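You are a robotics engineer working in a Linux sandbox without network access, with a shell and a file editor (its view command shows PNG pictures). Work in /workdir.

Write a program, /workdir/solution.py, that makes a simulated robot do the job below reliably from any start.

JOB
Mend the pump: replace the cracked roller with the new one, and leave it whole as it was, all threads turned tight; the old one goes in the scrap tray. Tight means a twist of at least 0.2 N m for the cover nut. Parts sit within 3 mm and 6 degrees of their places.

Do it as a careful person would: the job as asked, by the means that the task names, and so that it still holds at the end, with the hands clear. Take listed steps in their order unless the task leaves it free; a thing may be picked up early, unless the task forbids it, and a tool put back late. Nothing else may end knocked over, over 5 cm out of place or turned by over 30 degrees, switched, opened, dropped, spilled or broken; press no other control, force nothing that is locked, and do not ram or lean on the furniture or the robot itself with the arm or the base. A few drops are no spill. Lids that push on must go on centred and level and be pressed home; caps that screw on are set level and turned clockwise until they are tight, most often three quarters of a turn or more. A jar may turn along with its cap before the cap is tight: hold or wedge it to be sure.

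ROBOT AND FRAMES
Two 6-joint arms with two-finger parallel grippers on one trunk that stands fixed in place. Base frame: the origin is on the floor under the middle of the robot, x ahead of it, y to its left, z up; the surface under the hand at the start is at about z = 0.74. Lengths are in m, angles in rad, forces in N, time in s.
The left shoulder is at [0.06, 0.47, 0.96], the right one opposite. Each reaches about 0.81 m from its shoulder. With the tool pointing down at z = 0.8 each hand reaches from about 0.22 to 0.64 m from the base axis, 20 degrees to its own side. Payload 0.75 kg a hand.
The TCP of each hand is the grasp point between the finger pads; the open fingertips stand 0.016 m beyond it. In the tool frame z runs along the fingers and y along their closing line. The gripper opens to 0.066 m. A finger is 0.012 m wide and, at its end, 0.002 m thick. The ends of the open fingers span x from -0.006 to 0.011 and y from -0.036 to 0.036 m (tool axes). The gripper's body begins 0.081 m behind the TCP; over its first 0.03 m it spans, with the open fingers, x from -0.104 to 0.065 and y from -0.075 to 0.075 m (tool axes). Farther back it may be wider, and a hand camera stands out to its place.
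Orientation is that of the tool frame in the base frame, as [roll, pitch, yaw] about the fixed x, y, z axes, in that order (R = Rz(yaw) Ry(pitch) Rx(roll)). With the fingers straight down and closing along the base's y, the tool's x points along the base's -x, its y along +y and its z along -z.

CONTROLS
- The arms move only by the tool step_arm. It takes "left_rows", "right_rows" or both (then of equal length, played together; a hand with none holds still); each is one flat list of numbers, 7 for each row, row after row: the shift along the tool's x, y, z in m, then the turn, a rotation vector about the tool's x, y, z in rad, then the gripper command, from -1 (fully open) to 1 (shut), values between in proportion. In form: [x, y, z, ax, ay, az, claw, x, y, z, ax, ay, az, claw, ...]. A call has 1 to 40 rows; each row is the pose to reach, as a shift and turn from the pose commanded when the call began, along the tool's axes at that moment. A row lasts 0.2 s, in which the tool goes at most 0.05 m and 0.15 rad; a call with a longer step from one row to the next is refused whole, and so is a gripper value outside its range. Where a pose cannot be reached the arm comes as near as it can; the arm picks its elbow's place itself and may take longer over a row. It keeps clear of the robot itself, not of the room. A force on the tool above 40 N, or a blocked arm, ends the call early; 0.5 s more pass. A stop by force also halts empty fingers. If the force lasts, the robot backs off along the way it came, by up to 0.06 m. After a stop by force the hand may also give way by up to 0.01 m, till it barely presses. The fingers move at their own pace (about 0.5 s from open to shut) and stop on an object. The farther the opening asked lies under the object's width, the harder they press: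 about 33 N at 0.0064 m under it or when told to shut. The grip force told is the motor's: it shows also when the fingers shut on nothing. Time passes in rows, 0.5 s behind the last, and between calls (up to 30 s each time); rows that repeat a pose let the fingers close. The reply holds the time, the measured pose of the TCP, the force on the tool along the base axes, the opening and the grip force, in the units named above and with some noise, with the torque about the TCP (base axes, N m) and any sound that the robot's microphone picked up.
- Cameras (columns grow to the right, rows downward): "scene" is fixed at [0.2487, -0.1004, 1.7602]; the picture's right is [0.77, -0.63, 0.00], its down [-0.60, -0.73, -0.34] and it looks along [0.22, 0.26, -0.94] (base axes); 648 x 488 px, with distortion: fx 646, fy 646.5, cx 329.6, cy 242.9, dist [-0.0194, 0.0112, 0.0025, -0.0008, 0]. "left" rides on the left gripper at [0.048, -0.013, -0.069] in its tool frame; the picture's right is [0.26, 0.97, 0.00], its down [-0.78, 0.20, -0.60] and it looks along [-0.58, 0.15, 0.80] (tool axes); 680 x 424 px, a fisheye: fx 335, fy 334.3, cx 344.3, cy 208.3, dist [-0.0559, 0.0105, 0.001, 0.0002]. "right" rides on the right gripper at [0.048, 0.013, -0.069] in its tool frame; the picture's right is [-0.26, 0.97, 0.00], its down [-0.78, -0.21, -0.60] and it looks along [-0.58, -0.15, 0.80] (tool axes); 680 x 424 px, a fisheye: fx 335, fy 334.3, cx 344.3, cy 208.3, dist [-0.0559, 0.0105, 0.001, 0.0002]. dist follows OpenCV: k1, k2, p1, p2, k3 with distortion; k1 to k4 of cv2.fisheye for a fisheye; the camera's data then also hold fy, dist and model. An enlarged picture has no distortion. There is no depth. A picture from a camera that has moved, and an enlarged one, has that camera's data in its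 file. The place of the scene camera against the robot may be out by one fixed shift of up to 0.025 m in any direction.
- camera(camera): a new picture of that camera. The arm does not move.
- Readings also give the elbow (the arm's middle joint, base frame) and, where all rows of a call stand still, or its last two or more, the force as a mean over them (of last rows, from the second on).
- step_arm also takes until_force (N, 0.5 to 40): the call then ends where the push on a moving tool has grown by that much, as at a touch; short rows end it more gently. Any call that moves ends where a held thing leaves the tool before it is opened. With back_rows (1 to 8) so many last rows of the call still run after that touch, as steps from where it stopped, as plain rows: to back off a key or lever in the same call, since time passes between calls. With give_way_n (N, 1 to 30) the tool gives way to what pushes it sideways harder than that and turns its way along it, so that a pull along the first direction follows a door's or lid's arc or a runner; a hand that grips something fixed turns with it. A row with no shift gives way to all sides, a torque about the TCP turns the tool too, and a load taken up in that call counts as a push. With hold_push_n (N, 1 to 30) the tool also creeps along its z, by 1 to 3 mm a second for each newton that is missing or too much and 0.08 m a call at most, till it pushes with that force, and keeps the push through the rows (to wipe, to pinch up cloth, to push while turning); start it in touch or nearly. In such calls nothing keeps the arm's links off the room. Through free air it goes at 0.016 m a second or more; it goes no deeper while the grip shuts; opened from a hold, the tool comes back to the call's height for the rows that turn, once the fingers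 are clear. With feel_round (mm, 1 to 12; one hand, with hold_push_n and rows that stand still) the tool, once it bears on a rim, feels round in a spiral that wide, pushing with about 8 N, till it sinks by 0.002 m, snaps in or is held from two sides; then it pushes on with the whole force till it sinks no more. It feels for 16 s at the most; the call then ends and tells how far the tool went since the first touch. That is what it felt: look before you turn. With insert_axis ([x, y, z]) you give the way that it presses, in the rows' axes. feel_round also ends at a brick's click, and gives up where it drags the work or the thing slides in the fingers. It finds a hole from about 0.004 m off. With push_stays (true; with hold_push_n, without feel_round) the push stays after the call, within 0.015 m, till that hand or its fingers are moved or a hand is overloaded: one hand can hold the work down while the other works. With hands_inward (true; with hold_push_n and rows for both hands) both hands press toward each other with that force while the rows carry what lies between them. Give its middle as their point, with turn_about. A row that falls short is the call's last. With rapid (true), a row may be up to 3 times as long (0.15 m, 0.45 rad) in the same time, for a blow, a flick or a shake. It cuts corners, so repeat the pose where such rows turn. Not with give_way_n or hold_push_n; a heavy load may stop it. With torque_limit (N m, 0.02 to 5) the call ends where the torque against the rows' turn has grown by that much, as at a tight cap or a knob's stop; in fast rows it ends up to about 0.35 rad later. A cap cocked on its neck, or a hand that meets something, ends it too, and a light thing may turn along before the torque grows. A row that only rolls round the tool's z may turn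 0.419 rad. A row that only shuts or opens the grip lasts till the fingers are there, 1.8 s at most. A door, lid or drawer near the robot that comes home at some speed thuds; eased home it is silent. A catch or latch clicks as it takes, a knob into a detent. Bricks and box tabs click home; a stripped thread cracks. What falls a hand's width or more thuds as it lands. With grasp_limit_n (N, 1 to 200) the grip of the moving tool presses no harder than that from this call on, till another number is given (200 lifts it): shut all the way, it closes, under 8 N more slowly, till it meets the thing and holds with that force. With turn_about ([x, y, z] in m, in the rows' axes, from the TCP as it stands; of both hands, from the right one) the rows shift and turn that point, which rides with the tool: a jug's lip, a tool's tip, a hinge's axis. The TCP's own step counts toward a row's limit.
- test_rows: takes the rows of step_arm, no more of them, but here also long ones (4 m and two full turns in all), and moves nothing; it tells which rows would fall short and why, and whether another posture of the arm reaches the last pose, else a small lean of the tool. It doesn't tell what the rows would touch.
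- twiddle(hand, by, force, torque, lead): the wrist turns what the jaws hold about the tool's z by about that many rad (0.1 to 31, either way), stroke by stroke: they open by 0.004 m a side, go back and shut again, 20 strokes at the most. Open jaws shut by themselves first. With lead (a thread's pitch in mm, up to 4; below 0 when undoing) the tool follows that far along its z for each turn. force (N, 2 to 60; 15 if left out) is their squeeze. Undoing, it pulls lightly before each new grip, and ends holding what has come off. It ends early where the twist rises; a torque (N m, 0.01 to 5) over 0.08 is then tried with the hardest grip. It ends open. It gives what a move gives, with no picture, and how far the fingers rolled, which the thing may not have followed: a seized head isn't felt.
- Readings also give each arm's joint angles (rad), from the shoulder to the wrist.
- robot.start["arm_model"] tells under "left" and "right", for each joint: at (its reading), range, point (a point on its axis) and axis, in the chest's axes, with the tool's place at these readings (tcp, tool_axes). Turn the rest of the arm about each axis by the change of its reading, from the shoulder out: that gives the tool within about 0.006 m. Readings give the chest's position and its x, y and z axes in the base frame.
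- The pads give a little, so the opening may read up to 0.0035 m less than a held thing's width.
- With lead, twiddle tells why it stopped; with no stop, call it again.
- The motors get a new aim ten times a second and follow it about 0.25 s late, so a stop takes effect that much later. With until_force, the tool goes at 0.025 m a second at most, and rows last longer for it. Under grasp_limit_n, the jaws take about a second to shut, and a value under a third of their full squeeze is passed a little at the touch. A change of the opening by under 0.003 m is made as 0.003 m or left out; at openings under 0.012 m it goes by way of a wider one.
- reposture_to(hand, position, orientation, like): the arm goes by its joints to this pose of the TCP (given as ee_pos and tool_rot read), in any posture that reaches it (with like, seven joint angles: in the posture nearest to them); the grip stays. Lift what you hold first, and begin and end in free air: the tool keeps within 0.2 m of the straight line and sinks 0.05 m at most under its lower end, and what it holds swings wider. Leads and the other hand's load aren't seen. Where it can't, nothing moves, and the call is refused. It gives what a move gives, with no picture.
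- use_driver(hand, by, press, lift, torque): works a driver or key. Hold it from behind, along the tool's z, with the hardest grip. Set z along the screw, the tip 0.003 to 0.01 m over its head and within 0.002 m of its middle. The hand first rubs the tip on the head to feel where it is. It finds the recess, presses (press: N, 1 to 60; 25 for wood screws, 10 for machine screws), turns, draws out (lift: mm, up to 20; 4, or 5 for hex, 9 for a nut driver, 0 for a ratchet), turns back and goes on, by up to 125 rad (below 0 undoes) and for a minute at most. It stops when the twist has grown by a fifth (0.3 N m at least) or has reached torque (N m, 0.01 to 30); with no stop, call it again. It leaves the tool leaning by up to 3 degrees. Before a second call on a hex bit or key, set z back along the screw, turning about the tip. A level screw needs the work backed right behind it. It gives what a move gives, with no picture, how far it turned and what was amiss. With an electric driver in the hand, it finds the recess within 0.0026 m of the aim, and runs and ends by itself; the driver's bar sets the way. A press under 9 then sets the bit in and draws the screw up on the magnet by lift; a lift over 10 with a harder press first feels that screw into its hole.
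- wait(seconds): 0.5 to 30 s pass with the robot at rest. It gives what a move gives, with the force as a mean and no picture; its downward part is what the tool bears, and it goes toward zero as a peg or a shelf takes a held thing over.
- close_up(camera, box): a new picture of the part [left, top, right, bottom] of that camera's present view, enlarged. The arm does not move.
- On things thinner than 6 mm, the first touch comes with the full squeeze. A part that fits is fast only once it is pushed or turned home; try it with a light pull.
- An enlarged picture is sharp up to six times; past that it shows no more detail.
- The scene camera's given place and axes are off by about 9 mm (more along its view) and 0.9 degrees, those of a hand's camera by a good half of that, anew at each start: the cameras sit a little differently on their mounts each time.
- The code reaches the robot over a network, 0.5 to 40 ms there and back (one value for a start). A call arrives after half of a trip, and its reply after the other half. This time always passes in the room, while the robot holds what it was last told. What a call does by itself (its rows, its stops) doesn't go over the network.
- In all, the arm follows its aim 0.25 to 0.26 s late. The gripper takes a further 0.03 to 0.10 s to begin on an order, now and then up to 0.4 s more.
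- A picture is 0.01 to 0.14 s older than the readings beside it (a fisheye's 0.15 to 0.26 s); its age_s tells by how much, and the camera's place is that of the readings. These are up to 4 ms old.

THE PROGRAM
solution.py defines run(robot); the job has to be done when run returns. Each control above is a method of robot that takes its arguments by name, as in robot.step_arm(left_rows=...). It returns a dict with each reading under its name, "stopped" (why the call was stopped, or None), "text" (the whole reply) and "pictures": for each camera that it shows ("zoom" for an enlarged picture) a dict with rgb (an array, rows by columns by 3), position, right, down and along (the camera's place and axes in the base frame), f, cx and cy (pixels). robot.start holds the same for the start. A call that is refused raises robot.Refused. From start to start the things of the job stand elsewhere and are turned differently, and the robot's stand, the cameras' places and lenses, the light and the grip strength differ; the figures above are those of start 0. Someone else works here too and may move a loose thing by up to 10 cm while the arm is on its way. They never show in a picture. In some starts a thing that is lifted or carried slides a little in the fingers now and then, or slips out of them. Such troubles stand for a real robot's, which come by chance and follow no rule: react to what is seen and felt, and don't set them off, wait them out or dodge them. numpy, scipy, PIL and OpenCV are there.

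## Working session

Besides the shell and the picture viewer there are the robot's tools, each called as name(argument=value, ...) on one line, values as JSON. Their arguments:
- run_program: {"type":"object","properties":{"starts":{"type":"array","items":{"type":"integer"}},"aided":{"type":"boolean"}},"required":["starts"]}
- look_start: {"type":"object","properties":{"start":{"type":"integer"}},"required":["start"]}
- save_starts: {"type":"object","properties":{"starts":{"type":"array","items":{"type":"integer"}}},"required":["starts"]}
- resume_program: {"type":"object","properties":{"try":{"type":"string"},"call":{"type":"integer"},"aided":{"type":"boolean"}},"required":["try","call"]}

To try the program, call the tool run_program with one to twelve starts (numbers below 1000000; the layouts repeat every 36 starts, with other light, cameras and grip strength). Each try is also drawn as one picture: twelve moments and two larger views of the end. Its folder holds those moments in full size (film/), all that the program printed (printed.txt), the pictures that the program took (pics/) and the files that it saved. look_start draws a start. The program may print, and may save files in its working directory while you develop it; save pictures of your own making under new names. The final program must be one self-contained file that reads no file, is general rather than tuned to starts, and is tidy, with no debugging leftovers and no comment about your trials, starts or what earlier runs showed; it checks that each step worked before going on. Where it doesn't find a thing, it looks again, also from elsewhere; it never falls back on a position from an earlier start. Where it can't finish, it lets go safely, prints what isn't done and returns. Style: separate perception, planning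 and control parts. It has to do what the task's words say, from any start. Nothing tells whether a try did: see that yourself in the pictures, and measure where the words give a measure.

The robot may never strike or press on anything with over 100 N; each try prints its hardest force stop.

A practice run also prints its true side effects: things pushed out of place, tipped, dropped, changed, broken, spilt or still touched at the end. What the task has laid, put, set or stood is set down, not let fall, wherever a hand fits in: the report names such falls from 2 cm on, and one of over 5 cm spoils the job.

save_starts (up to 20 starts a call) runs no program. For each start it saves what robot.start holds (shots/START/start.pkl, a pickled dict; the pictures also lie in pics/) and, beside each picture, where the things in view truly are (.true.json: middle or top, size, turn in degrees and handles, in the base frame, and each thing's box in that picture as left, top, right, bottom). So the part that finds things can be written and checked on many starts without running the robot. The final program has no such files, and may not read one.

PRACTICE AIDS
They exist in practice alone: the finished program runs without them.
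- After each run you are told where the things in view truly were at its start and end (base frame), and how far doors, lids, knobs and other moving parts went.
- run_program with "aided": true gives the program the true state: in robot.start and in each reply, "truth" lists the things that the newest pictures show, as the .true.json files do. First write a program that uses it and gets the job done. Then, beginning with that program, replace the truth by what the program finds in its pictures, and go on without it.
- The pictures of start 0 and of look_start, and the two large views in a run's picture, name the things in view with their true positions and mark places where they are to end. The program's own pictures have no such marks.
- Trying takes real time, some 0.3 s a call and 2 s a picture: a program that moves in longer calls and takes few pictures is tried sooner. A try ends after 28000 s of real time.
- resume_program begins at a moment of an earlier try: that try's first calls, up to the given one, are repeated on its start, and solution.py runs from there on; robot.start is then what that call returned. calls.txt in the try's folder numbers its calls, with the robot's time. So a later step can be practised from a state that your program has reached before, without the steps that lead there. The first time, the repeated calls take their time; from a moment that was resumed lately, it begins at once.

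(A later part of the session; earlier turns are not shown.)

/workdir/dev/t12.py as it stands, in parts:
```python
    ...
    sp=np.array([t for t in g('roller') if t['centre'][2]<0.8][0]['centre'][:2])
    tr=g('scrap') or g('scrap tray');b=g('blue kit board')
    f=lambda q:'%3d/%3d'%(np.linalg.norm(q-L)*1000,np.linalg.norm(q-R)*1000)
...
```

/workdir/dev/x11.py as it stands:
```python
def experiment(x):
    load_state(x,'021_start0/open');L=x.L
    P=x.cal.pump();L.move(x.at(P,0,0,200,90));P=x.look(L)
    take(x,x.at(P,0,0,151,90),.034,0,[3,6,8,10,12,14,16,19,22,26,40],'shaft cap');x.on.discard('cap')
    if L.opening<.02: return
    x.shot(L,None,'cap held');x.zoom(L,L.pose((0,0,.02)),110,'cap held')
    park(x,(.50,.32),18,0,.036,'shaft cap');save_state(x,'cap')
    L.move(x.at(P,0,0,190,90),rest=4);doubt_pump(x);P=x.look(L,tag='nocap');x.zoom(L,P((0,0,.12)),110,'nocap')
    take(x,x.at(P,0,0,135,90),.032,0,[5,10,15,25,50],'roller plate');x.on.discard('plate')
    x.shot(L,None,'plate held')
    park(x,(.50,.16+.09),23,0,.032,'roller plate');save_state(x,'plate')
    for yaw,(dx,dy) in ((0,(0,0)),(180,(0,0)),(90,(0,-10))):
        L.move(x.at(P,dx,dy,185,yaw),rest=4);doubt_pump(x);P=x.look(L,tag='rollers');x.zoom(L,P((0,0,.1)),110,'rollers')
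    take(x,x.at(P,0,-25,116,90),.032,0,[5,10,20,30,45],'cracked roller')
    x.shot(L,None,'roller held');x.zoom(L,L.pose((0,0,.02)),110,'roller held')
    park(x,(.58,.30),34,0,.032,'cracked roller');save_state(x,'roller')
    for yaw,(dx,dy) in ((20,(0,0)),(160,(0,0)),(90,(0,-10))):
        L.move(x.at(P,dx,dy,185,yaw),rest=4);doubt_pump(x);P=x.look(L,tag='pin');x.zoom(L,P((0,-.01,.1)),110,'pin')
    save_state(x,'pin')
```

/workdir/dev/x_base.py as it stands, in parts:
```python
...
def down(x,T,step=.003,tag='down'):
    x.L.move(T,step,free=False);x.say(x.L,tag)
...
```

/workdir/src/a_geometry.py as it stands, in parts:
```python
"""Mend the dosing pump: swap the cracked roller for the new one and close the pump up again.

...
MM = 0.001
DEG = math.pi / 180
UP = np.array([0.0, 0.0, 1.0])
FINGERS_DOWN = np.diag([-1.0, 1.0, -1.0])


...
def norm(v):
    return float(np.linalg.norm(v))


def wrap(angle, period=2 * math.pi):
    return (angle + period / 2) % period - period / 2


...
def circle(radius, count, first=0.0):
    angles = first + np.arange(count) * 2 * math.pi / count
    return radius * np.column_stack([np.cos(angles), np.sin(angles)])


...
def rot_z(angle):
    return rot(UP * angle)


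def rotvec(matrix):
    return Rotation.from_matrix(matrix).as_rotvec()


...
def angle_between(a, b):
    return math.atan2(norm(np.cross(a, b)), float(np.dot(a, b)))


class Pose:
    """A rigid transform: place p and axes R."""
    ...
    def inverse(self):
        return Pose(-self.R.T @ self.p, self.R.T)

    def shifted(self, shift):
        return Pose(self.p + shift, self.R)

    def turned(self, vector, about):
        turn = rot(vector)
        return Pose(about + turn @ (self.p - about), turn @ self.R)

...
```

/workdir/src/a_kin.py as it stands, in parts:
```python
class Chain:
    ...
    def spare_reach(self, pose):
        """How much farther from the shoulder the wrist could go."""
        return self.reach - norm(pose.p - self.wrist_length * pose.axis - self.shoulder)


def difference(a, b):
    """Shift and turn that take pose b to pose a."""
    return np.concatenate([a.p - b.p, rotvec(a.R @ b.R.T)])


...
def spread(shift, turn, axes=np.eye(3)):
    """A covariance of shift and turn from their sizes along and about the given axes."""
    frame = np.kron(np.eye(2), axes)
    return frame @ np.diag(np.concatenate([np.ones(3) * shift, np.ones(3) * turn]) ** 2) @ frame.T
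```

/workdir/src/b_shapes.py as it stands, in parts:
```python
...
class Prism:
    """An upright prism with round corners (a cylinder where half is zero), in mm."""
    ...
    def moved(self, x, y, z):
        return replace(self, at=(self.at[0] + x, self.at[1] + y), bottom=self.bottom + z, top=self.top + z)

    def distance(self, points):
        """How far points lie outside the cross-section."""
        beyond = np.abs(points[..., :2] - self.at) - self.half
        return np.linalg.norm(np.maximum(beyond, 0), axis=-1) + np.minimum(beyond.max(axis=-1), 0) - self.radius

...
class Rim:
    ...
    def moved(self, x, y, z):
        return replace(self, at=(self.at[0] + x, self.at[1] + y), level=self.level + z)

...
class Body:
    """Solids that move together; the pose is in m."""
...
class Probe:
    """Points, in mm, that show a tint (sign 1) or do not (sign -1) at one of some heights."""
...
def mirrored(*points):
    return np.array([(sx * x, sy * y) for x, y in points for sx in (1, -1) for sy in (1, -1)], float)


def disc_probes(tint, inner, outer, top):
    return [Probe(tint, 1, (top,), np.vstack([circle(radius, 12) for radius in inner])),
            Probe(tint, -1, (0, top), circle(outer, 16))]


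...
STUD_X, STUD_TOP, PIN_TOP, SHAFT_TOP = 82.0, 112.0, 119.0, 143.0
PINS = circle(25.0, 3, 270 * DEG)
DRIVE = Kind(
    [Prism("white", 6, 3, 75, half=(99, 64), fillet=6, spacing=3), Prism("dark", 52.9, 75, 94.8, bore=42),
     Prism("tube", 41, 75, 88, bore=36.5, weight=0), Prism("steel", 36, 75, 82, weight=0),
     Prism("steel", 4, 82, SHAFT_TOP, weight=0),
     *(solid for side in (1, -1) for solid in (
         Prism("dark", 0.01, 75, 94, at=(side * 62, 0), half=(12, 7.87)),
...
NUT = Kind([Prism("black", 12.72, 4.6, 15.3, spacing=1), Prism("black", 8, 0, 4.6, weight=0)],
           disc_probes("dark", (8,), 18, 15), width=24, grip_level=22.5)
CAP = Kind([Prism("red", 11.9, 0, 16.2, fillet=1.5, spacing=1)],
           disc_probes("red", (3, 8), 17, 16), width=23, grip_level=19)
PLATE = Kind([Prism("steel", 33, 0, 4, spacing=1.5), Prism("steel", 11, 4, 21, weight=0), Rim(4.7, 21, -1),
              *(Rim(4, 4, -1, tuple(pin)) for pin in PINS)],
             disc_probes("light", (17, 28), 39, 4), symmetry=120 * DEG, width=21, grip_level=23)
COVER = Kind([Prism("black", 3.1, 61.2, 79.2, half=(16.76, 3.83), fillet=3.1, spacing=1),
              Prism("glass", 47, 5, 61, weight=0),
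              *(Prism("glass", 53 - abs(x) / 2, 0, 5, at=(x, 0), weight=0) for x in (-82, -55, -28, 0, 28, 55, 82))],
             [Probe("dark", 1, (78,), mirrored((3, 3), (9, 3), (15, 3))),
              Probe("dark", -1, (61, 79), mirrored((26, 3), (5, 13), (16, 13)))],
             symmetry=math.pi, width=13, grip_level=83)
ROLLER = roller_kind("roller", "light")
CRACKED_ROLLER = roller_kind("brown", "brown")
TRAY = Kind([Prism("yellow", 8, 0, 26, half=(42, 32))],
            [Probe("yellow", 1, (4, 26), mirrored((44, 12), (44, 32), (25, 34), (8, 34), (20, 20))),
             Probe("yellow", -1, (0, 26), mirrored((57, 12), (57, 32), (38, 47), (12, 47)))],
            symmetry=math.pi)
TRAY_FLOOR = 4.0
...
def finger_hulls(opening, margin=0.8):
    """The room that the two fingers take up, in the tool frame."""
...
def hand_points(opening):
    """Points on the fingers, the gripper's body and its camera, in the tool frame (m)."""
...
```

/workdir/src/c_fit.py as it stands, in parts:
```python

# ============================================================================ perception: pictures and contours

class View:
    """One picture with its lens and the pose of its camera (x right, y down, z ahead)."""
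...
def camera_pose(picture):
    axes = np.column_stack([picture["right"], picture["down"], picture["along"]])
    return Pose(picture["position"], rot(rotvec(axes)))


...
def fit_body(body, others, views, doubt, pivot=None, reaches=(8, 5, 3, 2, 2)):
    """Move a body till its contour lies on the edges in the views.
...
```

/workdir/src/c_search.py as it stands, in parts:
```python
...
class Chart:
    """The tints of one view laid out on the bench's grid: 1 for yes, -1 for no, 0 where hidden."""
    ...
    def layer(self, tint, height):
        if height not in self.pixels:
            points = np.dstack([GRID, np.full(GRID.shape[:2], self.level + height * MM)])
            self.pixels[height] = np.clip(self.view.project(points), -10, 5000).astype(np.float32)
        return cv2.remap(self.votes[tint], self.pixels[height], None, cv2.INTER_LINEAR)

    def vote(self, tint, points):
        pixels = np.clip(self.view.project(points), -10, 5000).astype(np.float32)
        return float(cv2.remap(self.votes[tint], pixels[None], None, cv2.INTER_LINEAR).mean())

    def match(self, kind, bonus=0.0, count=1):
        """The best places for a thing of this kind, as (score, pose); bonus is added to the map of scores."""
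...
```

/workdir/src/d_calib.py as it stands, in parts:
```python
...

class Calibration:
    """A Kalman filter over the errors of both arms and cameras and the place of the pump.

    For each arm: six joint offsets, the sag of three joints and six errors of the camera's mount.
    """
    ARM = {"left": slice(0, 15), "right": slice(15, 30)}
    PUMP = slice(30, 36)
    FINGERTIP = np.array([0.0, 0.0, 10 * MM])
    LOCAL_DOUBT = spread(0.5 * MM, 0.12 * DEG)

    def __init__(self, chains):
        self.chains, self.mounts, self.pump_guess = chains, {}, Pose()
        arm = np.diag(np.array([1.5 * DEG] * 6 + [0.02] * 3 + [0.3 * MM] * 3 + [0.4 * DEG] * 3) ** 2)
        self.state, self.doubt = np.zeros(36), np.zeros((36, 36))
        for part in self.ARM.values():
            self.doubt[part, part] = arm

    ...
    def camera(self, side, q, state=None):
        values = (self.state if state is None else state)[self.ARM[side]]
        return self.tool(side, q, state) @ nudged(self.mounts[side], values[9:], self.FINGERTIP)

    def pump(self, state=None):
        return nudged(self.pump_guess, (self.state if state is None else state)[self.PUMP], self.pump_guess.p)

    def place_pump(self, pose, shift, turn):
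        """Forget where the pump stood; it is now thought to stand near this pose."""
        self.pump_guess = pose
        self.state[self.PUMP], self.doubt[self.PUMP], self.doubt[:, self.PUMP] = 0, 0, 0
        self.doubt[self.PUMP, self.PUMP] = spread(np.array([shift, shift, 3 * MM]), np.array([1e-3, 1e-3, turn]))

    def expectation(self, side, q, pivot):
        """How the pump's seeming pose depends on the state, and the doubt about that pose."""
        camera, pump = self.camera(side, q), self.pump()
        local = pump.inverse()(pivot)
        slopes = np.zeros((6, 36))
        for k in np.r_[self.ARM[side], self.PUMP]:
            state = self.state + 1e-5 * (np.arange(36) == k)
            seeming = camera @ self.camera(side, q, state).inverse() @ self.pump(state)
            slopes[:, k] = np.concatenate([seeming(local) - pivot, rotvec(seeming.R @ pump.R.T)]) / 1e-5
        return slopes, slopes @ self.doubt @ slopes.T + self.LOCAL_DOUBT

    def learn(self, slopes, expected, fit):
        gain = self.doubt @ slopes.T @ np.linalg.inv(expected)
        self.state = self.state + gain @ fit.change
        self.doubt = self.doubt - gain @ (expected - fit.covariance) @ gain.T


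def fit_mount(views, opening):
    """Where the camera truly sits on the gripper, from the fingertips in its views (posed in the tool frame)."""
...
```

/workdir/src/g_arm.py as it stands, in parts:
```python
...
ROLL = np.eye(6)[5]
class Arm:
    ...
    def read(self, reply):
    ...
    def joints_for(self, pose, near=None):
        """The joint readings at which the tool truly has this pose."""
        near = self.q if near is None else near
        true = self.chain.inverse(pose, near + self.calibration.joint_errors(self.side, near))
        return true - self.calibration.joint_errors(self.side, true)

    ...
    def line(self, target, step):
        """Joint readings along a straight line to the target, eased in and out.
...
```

```bash
cd /workdir; python3 - <<'E'
import re
def sub(f,a,b,n=1):
    s=open(f).read();assert a in s,(f,a);open(f,'w').write(s.replace(a,b) if n==0 else s.replace(a,b,n))
sub('src/a_geometry.py','FINGERS_DOWN = np.diag([-1.0, 1.0, -1.0])\n','')
sub('src/a_geometry.py','''def rotvec(matrix):''','''def upright(heading):
    """The tool's axes with the fingers down and its camera on the side of this heading."""
    return rot_z(heading) @ np.diag([1.0, -1.0, -1.0])


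def rotvec(matrix):''')
sub('src/a_geometry.py','''    def turned(self, vector, about):''','''    def raised(self, height):
        return self.shifted(UP * height)

    def spun(self, angle):
        return Pose(self.p, rot_z(angle) @ self.R)

    def turned(self, vector, about):''')
sub('src/b_shapes.py','Probe(tint, -1, (0, top), circle(outer, 16))]','Probe("board", 1, (0, top), circle(outer, 16))]')
s=open('src/d_calib.py').read()
s=s.replace('''    PUMP = slice(30, 36)''','''    PUMP = slice(30, 34)''')
s=s.replace('''        self.chains, self.mounts, self.pump_guess = chains, {}, Pose()
''','''        self.chains, self.mounts = chains, {}
''').replace('''np.zeros(36), np.zeros((36, 36))
''','''np.zeros(34), np.zeros((34, 34))
        self.state[32], self.doubt[32, 32] = BOARD_LEVEL, (6 * MM) ** 2
''')
a=s.index('    def pump(self');b=s.index('    def expectation')
s=s[:a]+'''    def pump(self, state=None):
        *place, yaw = (self.state if state is None else state)[self.PUMP]
        return Pose(place, rot_z(yaw))

    def doubt_pump(self, shift, turn, pose=None):
        """Allow for the pump having moved by about so much, from where it was or from this pose."""
        if pose:
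            self.state = np.concatenate([self.state[:30], pose.p[:2], [self.state[32], pose.yaw]])
        self.doubt = self.doubt + np.diag(np.concatenate([np.zeros(30), [shift, shift, 0, turn]]) ** 2)

'''+s[b:]
s=s.replace('np.zeros((6, 36))','np.zeros((6, 34))').replace('np.arange(36)','np.arange(34)')
s=s.replace('''class Calibration:''','''BOARD_LEVEL = 0.75


class Calibration:''').replace('''six errors of the camera's mount.
''','''six errors of the camera's mount.
    For the pump: x, y, z and yaw.
''')
open('src/d_calib.py','w').write(s)
E
cat > src/e_scene.py <<'E'


# ============================================================================ perception: what lies where

PUMP, BENCH = "pump", "bench"
PADS = np.array([0.0, 0.0, 9 * MM])


class Mishap(Exception):
    """A step did not go as planned."""


@dataclass(eq=False)
class Part:
    """A loose thing, with its pose in the frame of its bearer: the pump, the bench, an arm or None (unknown).

    seat is its place in the pump, entry the height at which it meets its pin or stud on the way
    there, and heading the side of it, in its own frame, on which the hand's camera is to be.
    """
    name: str
    kind: Kind
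    seat: Pose = None
    entry: float = 0.0
    heading: float = 270 * DEG
    bearer: object = None
    pose: Pose = None

    def fitted(self):
        self.bearer, self.pose = PUMP, self.seat
        return self


def spot(x, y, z):
    return Pose(np.array([x, y, z]) * MM)


def rounds(doubt, view, point):
    """Search ranges for a fit, from wide enough for this doubt down to two pixels."""
    pixels = 3 * math.sqrt(np.linalg.eigvalsh(doubt[:3, :3]).max()) * view.focal[0] / norm(point - view.pose.p)
    first = float(np.clip(pixels, 8, 22))
    return (first, *np.geomspace(first, 2, 4 + int(first / 6)), 2)


class Scene:
    """What is known of the pump, its parts and the bare board. The see_ methods read the newest picture."""

    def __init__(self, robot, calibration):
        self.robot, self.calibration = robot, calibration
        self.arm = self.view = self.pump = None
        self.floor = np.zeros(GRID.shape[:2], np.float32)
        self.nuts = [Part(f"{name} cover nut", NUT, spot(side * STUD_X, 0, 100), STUD_TOP * MM, math.pi).fitted()
                     for name, side in (("left", -1), ("right", 1))]
        self.cover = Part("cover", COVER, spot(0, 0, 95), STUD_TOP * MM, math.pi).fitted()
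        self.cap = Part("shaft cap", CAP, spot(0, 0, 133), SHAFT_TOP * MM).fitted()
        self.plate = Part("roller plate", PLATE, spot(0, 0, 112), SHAFT_TOP * MM).fitted()
        self.spare = Part("new roller", ROLLER, entry=PIN_TOP * MM)
        self.cracked = Part("cracked roller", CRACKED_ROLLER, entry=PIN_TOP * MM)
        self.tray = Part("scrap tray", TRAY)
        self.parts = [*self.nuts, self.cover, self.cap, self.plate, self.spare, self.cracked, self.tray]

    @property
    def level(self):
        return self.calibration.pump().p[2]

    def frame(self, bearer):
        return self.pump if bearer == PUMP else Pose() if bearer == BENCH else bearer.pose

    def pose_of(self, part):
        return self.frame(part.bearer) @ part.pose

    def put(self, part, bearer, pose):
        part.bearer, part.pose = bearer, self.frame(bearer).inverse() @ pose

    def held_by(self, arm):
        return next((part for part in self.parts if part.bearer is arm), None)

    def pump_solids(self, but=None):
        return DRIVE.solids + [prism.moved(*part.pose.p / MM) for part in self.parts for prism in part.kind.prisms
                               if part.bearer == PUMP and part is not but]

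    def loose_bodies(self, bearers, but=None):
        return [Body(part.kind.solids, self.pose_of(part)) for part in self.parts
                if part.bearer in bearers and part is not but]

    def fingers(self):
        return Body(finger_hulls(self.arm.opening), self.arm.pose)

    def hiders(self, but=None):
        pump = [Body(self.pump_solids(but), self.pump)] if self.pump else []
        return [self.fingers(), *pump, *self.loose_bodies((BENCH, self.arm), but)]

    def see_mount(self, arm):
        """Find how the camera sits on the hand; tells how well the fingertips showed."""
        reply = self.robot.close_up(camera=arm.side, box=[180, 40, 510, 370])
        arm.read(reply)
        picture = reply["pictures"]["zoom"]
        mount, fit = fit_mount([View(picture, arm.read_pose.inverse() @ camera_pose(picture))], arm.opening)
        return fit.share, mount

    def look(self, arm, aside=None):
        """Take a picture and tell whether the pump shows in it. aside is a part whose place in it is in doubt."""
        reply = self.robot.camera(camera=arm.side)
        arm.read(reply)
        self.arm, self.view = arm, View(reply["pictures"][arm.side], self.calibration.camera(arm.side, arm.q))
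        seen = self.see_pump(aside)
        if self.pump:
            votes = Chart(self.view, self.level, self.hiders()).layer("board", 0)
            near = np.linalg.norm(GRID - self.view.pose.p[:2], axis=2) < 1.3 * (self.view.pose.p[2] - self.level)
            self.floor = np.where(near & (np.abs(votes) > 0.5), votes, self.floor)
        return seen

    def see_pump(self, aside):
        """Fit the pump where it stood; if it is not there, wherever its colours show."""
        calibration = self.calibration
        state, doubt = calibration.state, calibration.doubt
        for shift, turn, pose in self.pump_guesses():
            calibration.doubt_pump(shift, turn, pose)
            if self.fit_pump(aside):
                return True
            calibration.state, calibration.doubt = state, doubt
        return False

    def pump_guesses(self):
        if self.pump:
            yield 0.7 * MM, 0.5 * DEG, None
            yield 5 * MM, 3 * DEG, None
        yaw = self.pump.yaw if self.pump else -math.pi / 2
        chart = Chart(self.view, self.level, [self.fingers(), *self.loose_bodies((self.arm,))])
        for score, pose in chart.match(DRIVE, count=2):
            if score > 0.25:
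                yield 15 * MM, 6 * DEG, Pose(pose.p, rot_z(yaw + wrap(pose.yaw - yaw, math.pi)))

    def fit_pump(self, aside):
        arm, view, guess = self.arm, self.view, self.calibration.pump()
        pivot = guess((0, 0, 0.1))
        slopes, doubt = self.calibration.expectation(arm.side, arm.q, pivot)
        others = [self.fingers(), *self.loose_bodies((BENCH, arm))]
        if aside and aside.bearer == PUMP:
            others.append(Body(aside.kind.solids, guess @ aside.pose))
        fit = fit_body(Body(self.pump_solids(aside), guess), others, [view], doubt, pivot, rounds(doubt, view, pivot))
        if fit.share < 0.68 or fit.count < 70 or fit.change @ np.linalg.solve(doubt, fit.change) > 35:
            return False
        self.calibration.learn(slopes, doubt, fit)
        seen = view.pose.inverse() @ fit.pose
        view.pose = self.calibration.camera(arm.side, arm.q)
        self.pump = view.pose @ seen
        return True

    def fit_part(self, part, pose, doubt, pivot):
        """The pose at which the part shows near this one, or None."""
        symmetry = part.kind.symmetry
        turns = np.arange(-5, 5) * symmetry / 10 if 0 < symmetry < math.pi and part.bearer == BENCH else [0]
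        hiders, reaches = self.hiders(part), rounds(doubt, self.view, pivot)
        fit = max((fit_body(Body(part.kind.solids, pose.spun(turn)), hiders, [self.view], doubt, pivot, reaches)
                   for turn in turns), key=lambda fit: fit.count)
        return fit.pose if fit.share > 0.6 and fit.count >= 20 else None

    def see_on_bench(self, part):
        """Measure the place of a thing that stands on the board; if it has been moved, search the picture."""
        if part.bearer == BENCH and self.see_standing(part, part.pose):
            return True
        last = part.pose if part.bearer == BENCH else None
        chart = Chart(self.view, self.level, self.hiders(part))
        for score, pose in chart.match(part.kind, self.board() - 1.0, count=3):
            if last and part.kind.symmetry:
                pose = pose.spun(last.yaw + wrap(pose.yaw - last.yaw, part.kind.symmetry) - pose.yaw)
            if score > 0.4 and self.see_standing(part, pose):
                return True
        return False

    def see_standing(self, part, pose):
        top = pose((0, 0, part.kind.height * MM))
        slack = 1.5 * MM + 0.015 * norm(top - self.view.pose.p)
        doubt = spread(np.array([slack, slack, 1.2 * MM]), np.array([0.3, 0.3, 4]) * DEG)
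        found = self.fit_part(part, Pose([*pose.p[:2], self.level], rot_z(pose.yaw)), doubt, top)
        if found:
            self.put(part, BENCH, found)
        return bool(found)

    def see_in_hand(self, part):
        """Measure how a thing sits in the fingers."""
        tool = self.arm.pose
        doubt = spread(np.array([1.5, 0.5, 1.5]) * MM, np.array([0.7, 2, 1.2]) * DEG, tool.R)
        found = self.fit_part(part, self.pose_of(part), doubt, tool(PADS))
        if found:
            self.put(part, self.arm, found)
        return bool(found)

    def see_on_pump(self, part):
        """How far a part lies from its seat, along the pump's axes; None if it does not show there."""
        pose = self.pose_of(part)
        doubt = spread(np.array([0.8, 0.8, 2.5]) * MM, np.array([0.7, 0.7, 2]) * DEG)
        found = self.fit_part(part, pose, doubt, pose((0, 0, part.kind.height * MM)))
        return found and self.pump.inverse()(found.p) - part.seat.p

    def see_rollers(self):
        """Find how the rotor stands and which of its rollers is the worn, brown one."""
        chart = Chart(self.view, self.level, [self.fingers()])
        face = np.column_stack([circle(7.5, 12), np.full(12, 112)])

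        def likeness(turn):
            return np.mean([chart.vote(tint, self.pump((face + (*pin, 0)) * MM @ rot_z(turn).T))
                            for tint, pin in zip(("brown", "light", "light"), PINS)])

        turn = max(np.arange(-180, 180, 3) * DEG, key=likeness)
        if likeness(turn) < 0.4:
            return False
        kinds = (CRACKED_ROLLER, ROLLER, ROLLER)
        rotor = [solid.moved(*pin, 82) for kind, pin in zip(kinds, PINS) for solid in kind.solids]
        fit = fit_body(Body(rotor, self.pump @ Pose().spun(turn)), [self.fingers(), Body(DRIVE.solids, self.pump)],
                       [self.view], spread(0.5 * MM, np.array([0.1, 0.1, 6]) * DEG), self.pump((0, 0, 0.112)),
                       (12, 8, 5, 3, 2, 2))
        if fit.share < 0.6:
            return False
        rotor = Pose().spun((self.pump.inverse() @ fit.pose).yaw)
        self.cracked.seat, *sound = (rotor @ spot(*pin, 82) for pin in PINS)
        self.spare.seat = self.cracked.fitted().seat
        self.parts += [Part("roller", ROLLER, seat).fitted() for seat in sound]
        self.plate.seat = self.plate.seat.spun(wrap(rotor.yaw, PLATE.symmetry))
        return True

    def board(self):
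        """The cells of the grid that lie on the board."""
        bare = ndimage.binary_opening(self.floor > 0, iterations=3)
        labels, count = ndimage.label(bare)
        sizes = ndimage.sum(bare, labels, np.arange(count + 1))
        cells = np.argwhere(sizes[labels] > 0.1 * sizes.max())[:, ::-1].astype(np.int32)
        board = np.zeros(bare.shape, np.uint8)
        if len(cells):
            cv2.fillConvexPoly(board, cv2.convexHull(cells), 1)
        return board > 0
E
cat > src/f_plan.py <<'E'


# ============================================================================ planning

SPARE_REACH = 15 * MM
HOVER = 40 * MM
STROKE = 60 * DEG
VIEWPOINTS = {
    "left": [(0.27, 0.17, 180), (0.42, 0.40, 90), (0.27, 0.02, 180), (0.27, 0.36, 180), (0.48, 0.22, 90),
             (0.42, 0.14, -90)],
    "right": [(0.27, -0.02, 180), (0.42, -0.12, -90), (0.27, -0.15, 180)],
}
REST = {"left": Pose((0.30, 0.42, 1.08), upright(math.pi)), "right": Pose((0.30, -0.35, 1.08), upright(math.pi))}
ROTOR = Prism("steel", 29, 82, PIN_TOP)
CLUTTER_HEIGHT = 75 * MM


def clearance(points, bodies):
    """How far each point is from the nearest body, taking these as solid down to the board."""
    least = np.full(len(points), np.inf)
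    for body in bodies:
        local = body.pose.inverse()(points) / MM
        for solid in body.solids:
            if isinstance(solid, Prism):
                aside, above = solid.distance(local), local[:, 2] - solid.top
                gap = np.where((aside > 0) & (above > 0), np.hypot(aside, above), np.maximum(aside, above))
                least = np.minimum(least, gap * MM)
    return least


def at_cells(values, points):
    """The values of a map of the bench under these points."""
    cells = np.clip(np.round((points[:, :2] - GRID[0, 0]) / CELL).astype(int), 0, np.array(values.shape) - 1)
    return values[cells[:, 0], cells[:, 1]]


def grip_pose(part, pose, heading, lean=0.0):
    """The tool's pose for holding a part that stands at pose; the hand leans about its closing line."""
    tool = Pose(pose((0, 0, part.kind.grip_level * MM)), upright(heading))
    return tool.turned(tool.R[:, 1] * lean, tool(PADS))


def wide_enough(part):
    return (part.kind.width + 12) * MM


class Planner:
    """Chooses poses and ways for one arm from what is known of the scene."""

    def __init__(self, arm, scene):
        self.arm, self.scene = arm, scene

    def viewpoints(self):
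        return [self.within_reach(Pose((x, y, 1.05), upright(heading * DEG)))
                for x, y, heading in VIEWPOINTS[self.arm.side]]

    def inward(self, point):
        """The heading from a point to the shoulder."""
        x, y, _ = self.arm.chain.shoulder - point
        return math.atan2(y, x)

    def leaning_out(self, pose, angle):
        return pose.turned(rot_z(self.inward(pose.p)) @ (0, angle, 0), pose.p)

    def within_reach(self, pose):
        """The same place, with the hand leaning as far as it must to get there."""
        poses = (self.leaning_out(pose, lean * DEG) for lean in range(45))
        return next((pose for pose in poses if self.arm.chain.spare_reach(pose) > SPARE_REACH), pose)

    def reaches(self, pose, spare=SPARE_REACH):
        if self.arm.chain.spare_reach(pose) < spare:
            return False
        q = wrap(self.arm.joints_for(pose, self.arm.q + wrap(pose.yaw - self.arm.pose.yaw) * ROLL))
        low, high = self.arm.chain.range.T
        margin = np.array([0.1, 0.08, 0.1, 0.1, 0.1, 0.3])
        return bool(np.all((q > low + margin) & (q < high - margin)))

    def obstacles(self, but=None):
        scene = self.scene
        return [Body([*scene.pump_solids(but), ROTOR], scene.pump), *scene.loose_bodies((BENCH,), but)]

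    def hand_room(self, tool, opening, obstacles, board):
        """The least gap between the hand and the things, less what the hand may be off at that point."""
        local = hand_points(opening)
        points = tool(local)
        ground = self.scene.level + CLUTTER_HEIGHT * (~at_cells(board, points) & (local[:, 2] < -0.06))
        gaps = np.minimum(clearance(points, obstacles), points[:, 2] - ground + 5 * MM)
        return float(np.min(gaps - 0.04 * np.linalg.norm(local, axis=1)))

    def route(self, target):
        """Up over everything, across and straight down."""
        start, scene = self.arm.pose, self.scene
        if norm((target.p - start.p)[:2]) < 15 * MM and norm(difference(target, start)[3:]) < 12 * DEG:
            return [target]
        held = scene.held_by(self.arm)
        hang = max(18 * MM, held.pose.p[2] + 0.1 * held.kind.radius * MM) if held else 18 * MM
        level = scene.level + max(solid.top for solid in scene.pump_solids()) * MM + 22 * MM + hang
        return [self.within_reach(pose.raised(level - pose.p[2])) for pose in (start, target)
                if pose.p[2] < level] + [target]

    def seat_grip(self, part):
        """The tool's pose for a part in the pump."""
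        pose = self.scene.pump @ (part.pose if part.bearer == PUMP else part.seat)
        heading = pose.yaw + part.heading
        return grip_pose(part, pose, heading + math.pi * (abs(wrap(heading - self.inward(pose.p))) > 125 * DEG))

    def seated(self, part):
        """The pose in which the held part is to sit in the pump, turned so that the hand has its usual heading."""
        seat = self.scene.pump @ part.seat
        turn = wrap(self.seat_grip(part).yaw - (seat @ part.pose.inverse()).yaw)
        symmetry = part.kind.symmetry
        return seat.spun(round(turn / symmetry) * symmetry if symmetry else turn)

    def grasp(self, part, pose, most_lean=24 * DEG, obstacles=None):
        """The best way to take a thing that stands on the board at this pose, or None."""
        obstacles, board = obstacles or self.obstacles(part), self.scene.board()
        symmetry = part.kind.symmetry
        if symmetry:
            first = pose.yaw + part.heading
            turns = wrap(np.arange(0, 2 * math.pi - 0.01, symmetry))
        else:
            first, turns = self.inward(pose.p), np.arange(-150, 151, 15) * DEG
        leans = [lean for lean in np.arange(-24, 25, 6) * DEG if abs(lean) <= most_lean + 1e-6]
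        best, least = None, np.inf
        for cost, turn, lean in sorted((0.1 * abs(turn) + 5 * abs(lean), turn, lean) for turn in turns for lean in leans):
            tool = grip_pose(part, pose, first + turn, lean)
            if cost < least and self.arm.chain.spare_reach(tool) > SPARE_REACH:
                room = self.hand_room(tool, wide_enough(part), obstacles, board)
                cost += 60 * max(0.0, 8 * MM - room)
                if room > 1 * MM and cost < least and self.reaches(tool):
                    best, least = tool, cost
        return best

    def bare_places(self, part, obstacles, gap):
        """Poses on the bare board where a thing has this gap to its neighbours, nearest to the pump first."""
        scene = self.scene
        room = ndimage.distance_transform_edt((scene.floor > 0) & scene.board()) * CELL
        skin = np.vstack([prism.skin()[::4] for prism in part.kind.prisms]) * (MM, MM, 0)
        places = np.column_stack([GRID[::3, ::3].reshape(-1, 2), np.full(room[::3, ::3].size, scene.level)])
        places = places[(at_cells(room, places) > 20 * MM) & (clearance(places, obstacles) > gap + 10 * MM)]
        far = np.linalg.norm((places - self.arm.chain.shoulder)[:, :2], axis=1)
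        cost = np.linalg.norm(places - scene.pump.p, axis=1) + np.maximum(far - 0.48, 0) + np.maximum(0.3 - far, 0)
        for place in places[np.argsort(cost)]:
            turns = np.array([0, 1, -1, 2, -2, 3, -3, 4, -4, 5, -5, 6, -6]) * 22.5 * DEG
            for turn in turns if part.kind.symmetry or part.bearer is self.arm else turns[:1]:
                pose = Pose(place, rot_z(self.inward(place) + turn - self.heading_on(part)))
                if at_cells(room, pose(skin)).min() > 7 * MM and clearance(pose(skin), obstacles).min() > gap:
                    yield pose
                elif part.kind.symmetry != math.pi:
                    break

    def heading_on(self, part):
        return part.pose.inverse().yaw if part.bearer is self.arm else part.heading

    def parking(self, part, taker=None):
        """Where to set a part down so that this arm can take it again, or the other arm's planner, the taker."""
        scene, board = self.scene, self.scene.board()
        obstacles = self.obstacles(part)
        if scene.cover.bearer == PUMP and part is not scene.cover:
            obstacles.append(Body(COVER.solids, self.parking(scene.cover)))
        grip = part.pose.inverse() if part.bearer is self.arm else grip_pose(part, Pose(), part.heading)
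        for gap, room, lean in ((35 * MM, 10 * MM, 0), (22 * MM, 5 * MM, 0), (12 * MM, 2 * MM, 12 * DEG)):
            for pose in self.bare_places(part, obstacles, gap):
                tool = self.within_reach(pose @ grip) if taker else pose @ grip
                if (self.arm.chain.spare_reach(tool) > SPARE_REACH and angle_between(tool.axis, (pose @ grip).axis) <= lean
                        and (not taker or taker.arm.chain.spare_reach(taker.leaning_out(pose @ grip, 20 * DEG)) > 0)
                        and self.hand_room(tool, wide_enough(part), obstacles, board) > room and self.reaches(tool)
                        and self.leaves_way(part, pose, obstacles, taker or self)):
                    return tool @ grip.inverse()
        raise Mishap(f"there is no room to set down the {part.name}")

    def leaves_way(self, part, pose, obstacles, taker):
        """Whether a part set down here can be taken again, and the new roller as well."""
        spare = self.scene.spare
        if not taker.grasp(part, pose, 0 if taker is self else 24 * DEG, obstacles):
            return False
        if spare.bearer != BENCH or part is spare:
            return True
        return clearance(spare.pose.p[None], [Body(part.kind.solids, pose)])[0] > (35 + 0.5 * part.kind.height) * MM

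    def scrap_pose(self, part):
        """The tool's pose that has the held thing on the tray's floor, or None if that is out of reach."""
        tray, obstacles, board = self.scene.tray.pose, self.obstacles(part), self.scene.board()
        grip, options = part.pose.inverse(), []
        for x, y in ((0, 0), (20, 0), (-20, 0), *mirrored((15, 10))):
            place = tray(np.array([x, y, TRAY_FLOOR]) * MM)
            for turn in np.arange(-120, 121, 30) * DEG:
                plumb = Pose(place, rot_z(self.inward(place) + turn - grip.yaw)) @ grip
                tool = self.within_reach(plumb)
                tilt = angle_between((tool @ part.pose).axis, UP)
                foot = (tool @ part.pose).p - UP * part.kind.radius * MM * math.sin(tilt)
                tool = tool.shifted((place - foot) * (0.5, 0.5, 1))
                if tilt < 32 * DEG and self.reaches(tool, SPARE_REACH / 2):
                    room = self.hand_room(tool, (part.kind.width + 8) * MM, obstacles + tray_walls(tray), board)
                    options.append((tilt + 0.05 * abs(turn) + 0.003 * math.hypot(x, y) - 40 * min(room, 8 * MM),
                                    room, tool))
        options = [option for option in options if option[1] > 1 * MM]
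        return min(options, key=lambda option: option[0])[2] if options else None

    def slide_needed(self):
        """How far the pump must come along its length for the far nut to be well within reach."""
        def spare(slide):
            grip = self.seat_grip(self.scene.nuts[1]).raised(8 * MM)
            return self.arm.chain.spare_reach(grip.shifted(-slide * self.scene.pump.R[:, 0]))

        if spare(0) > SPARE_REACH:
            return 0.0
        return next((slide for slide in np.arange(5, 120) * MM if spare(slide) > SPARE_REACH + 6 * MM), 120 * MM)
E
cat runs/021_start0/calls.txt | head -5; grep -n "hold nothing" runs/*/log.txt | cut -c1-220
```

```text
1 2.6 s step_arm
2 4.3 s step_arm
3 4.3 s close_up
4 4.4 s camera
5 6.7 s step_arm
runs/007_start0/log.txt:37:twiddle t=83.4 p [-84.96  -4.89 150.28] tilt [-1.21 -2.16] yaw 60.3 w 0.0 sq 0.1 F [-0.3  1.6  0.1] [ 0.08  0.06 -0.04] the jaws are shut, and hold nothing {'fingers rolled': 0.0, 'strokes': 0}
runs/007_start0/log.txt:39:twiddle t=85.5 p [-84.88  -4.69 150.38] tilt [-1.21 -2.16] yaw 60.3 w 0.0 sq 0.0 F [-1.   0.  -0.6] [0.05 0.04 0.02] the jaws are shut, and hold nothing {'fingers rolled': 0.0, 'strokes': 0}
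runs/007_start0/log.txt:41:twiddle t=87.5 p [-84.79  -4.58 150.39] tilt [-1.1  -2.09] yaw 60.3 w 0.0 sq 0.0 F [-0.6  0.4  0.9] [ 0.04  0.04 -0.01] the jaws are shut, and hold nothing {'fingers rolled': 0.0, 'strokes': 0}
runs/007_start0/log.txt:43:twiddle t=89.6 p [-84.81  -4.38 150.49] tilt [-1.1  -2.09] yaw 60.3 w 0.0 sq 0.1 F [-0.1  0.7 -0.1] [ 0.02  0.03 -0.02] the jaws are shut, and hold nothing {'fingers rolled': 0.0, 'strokes': 0}
```

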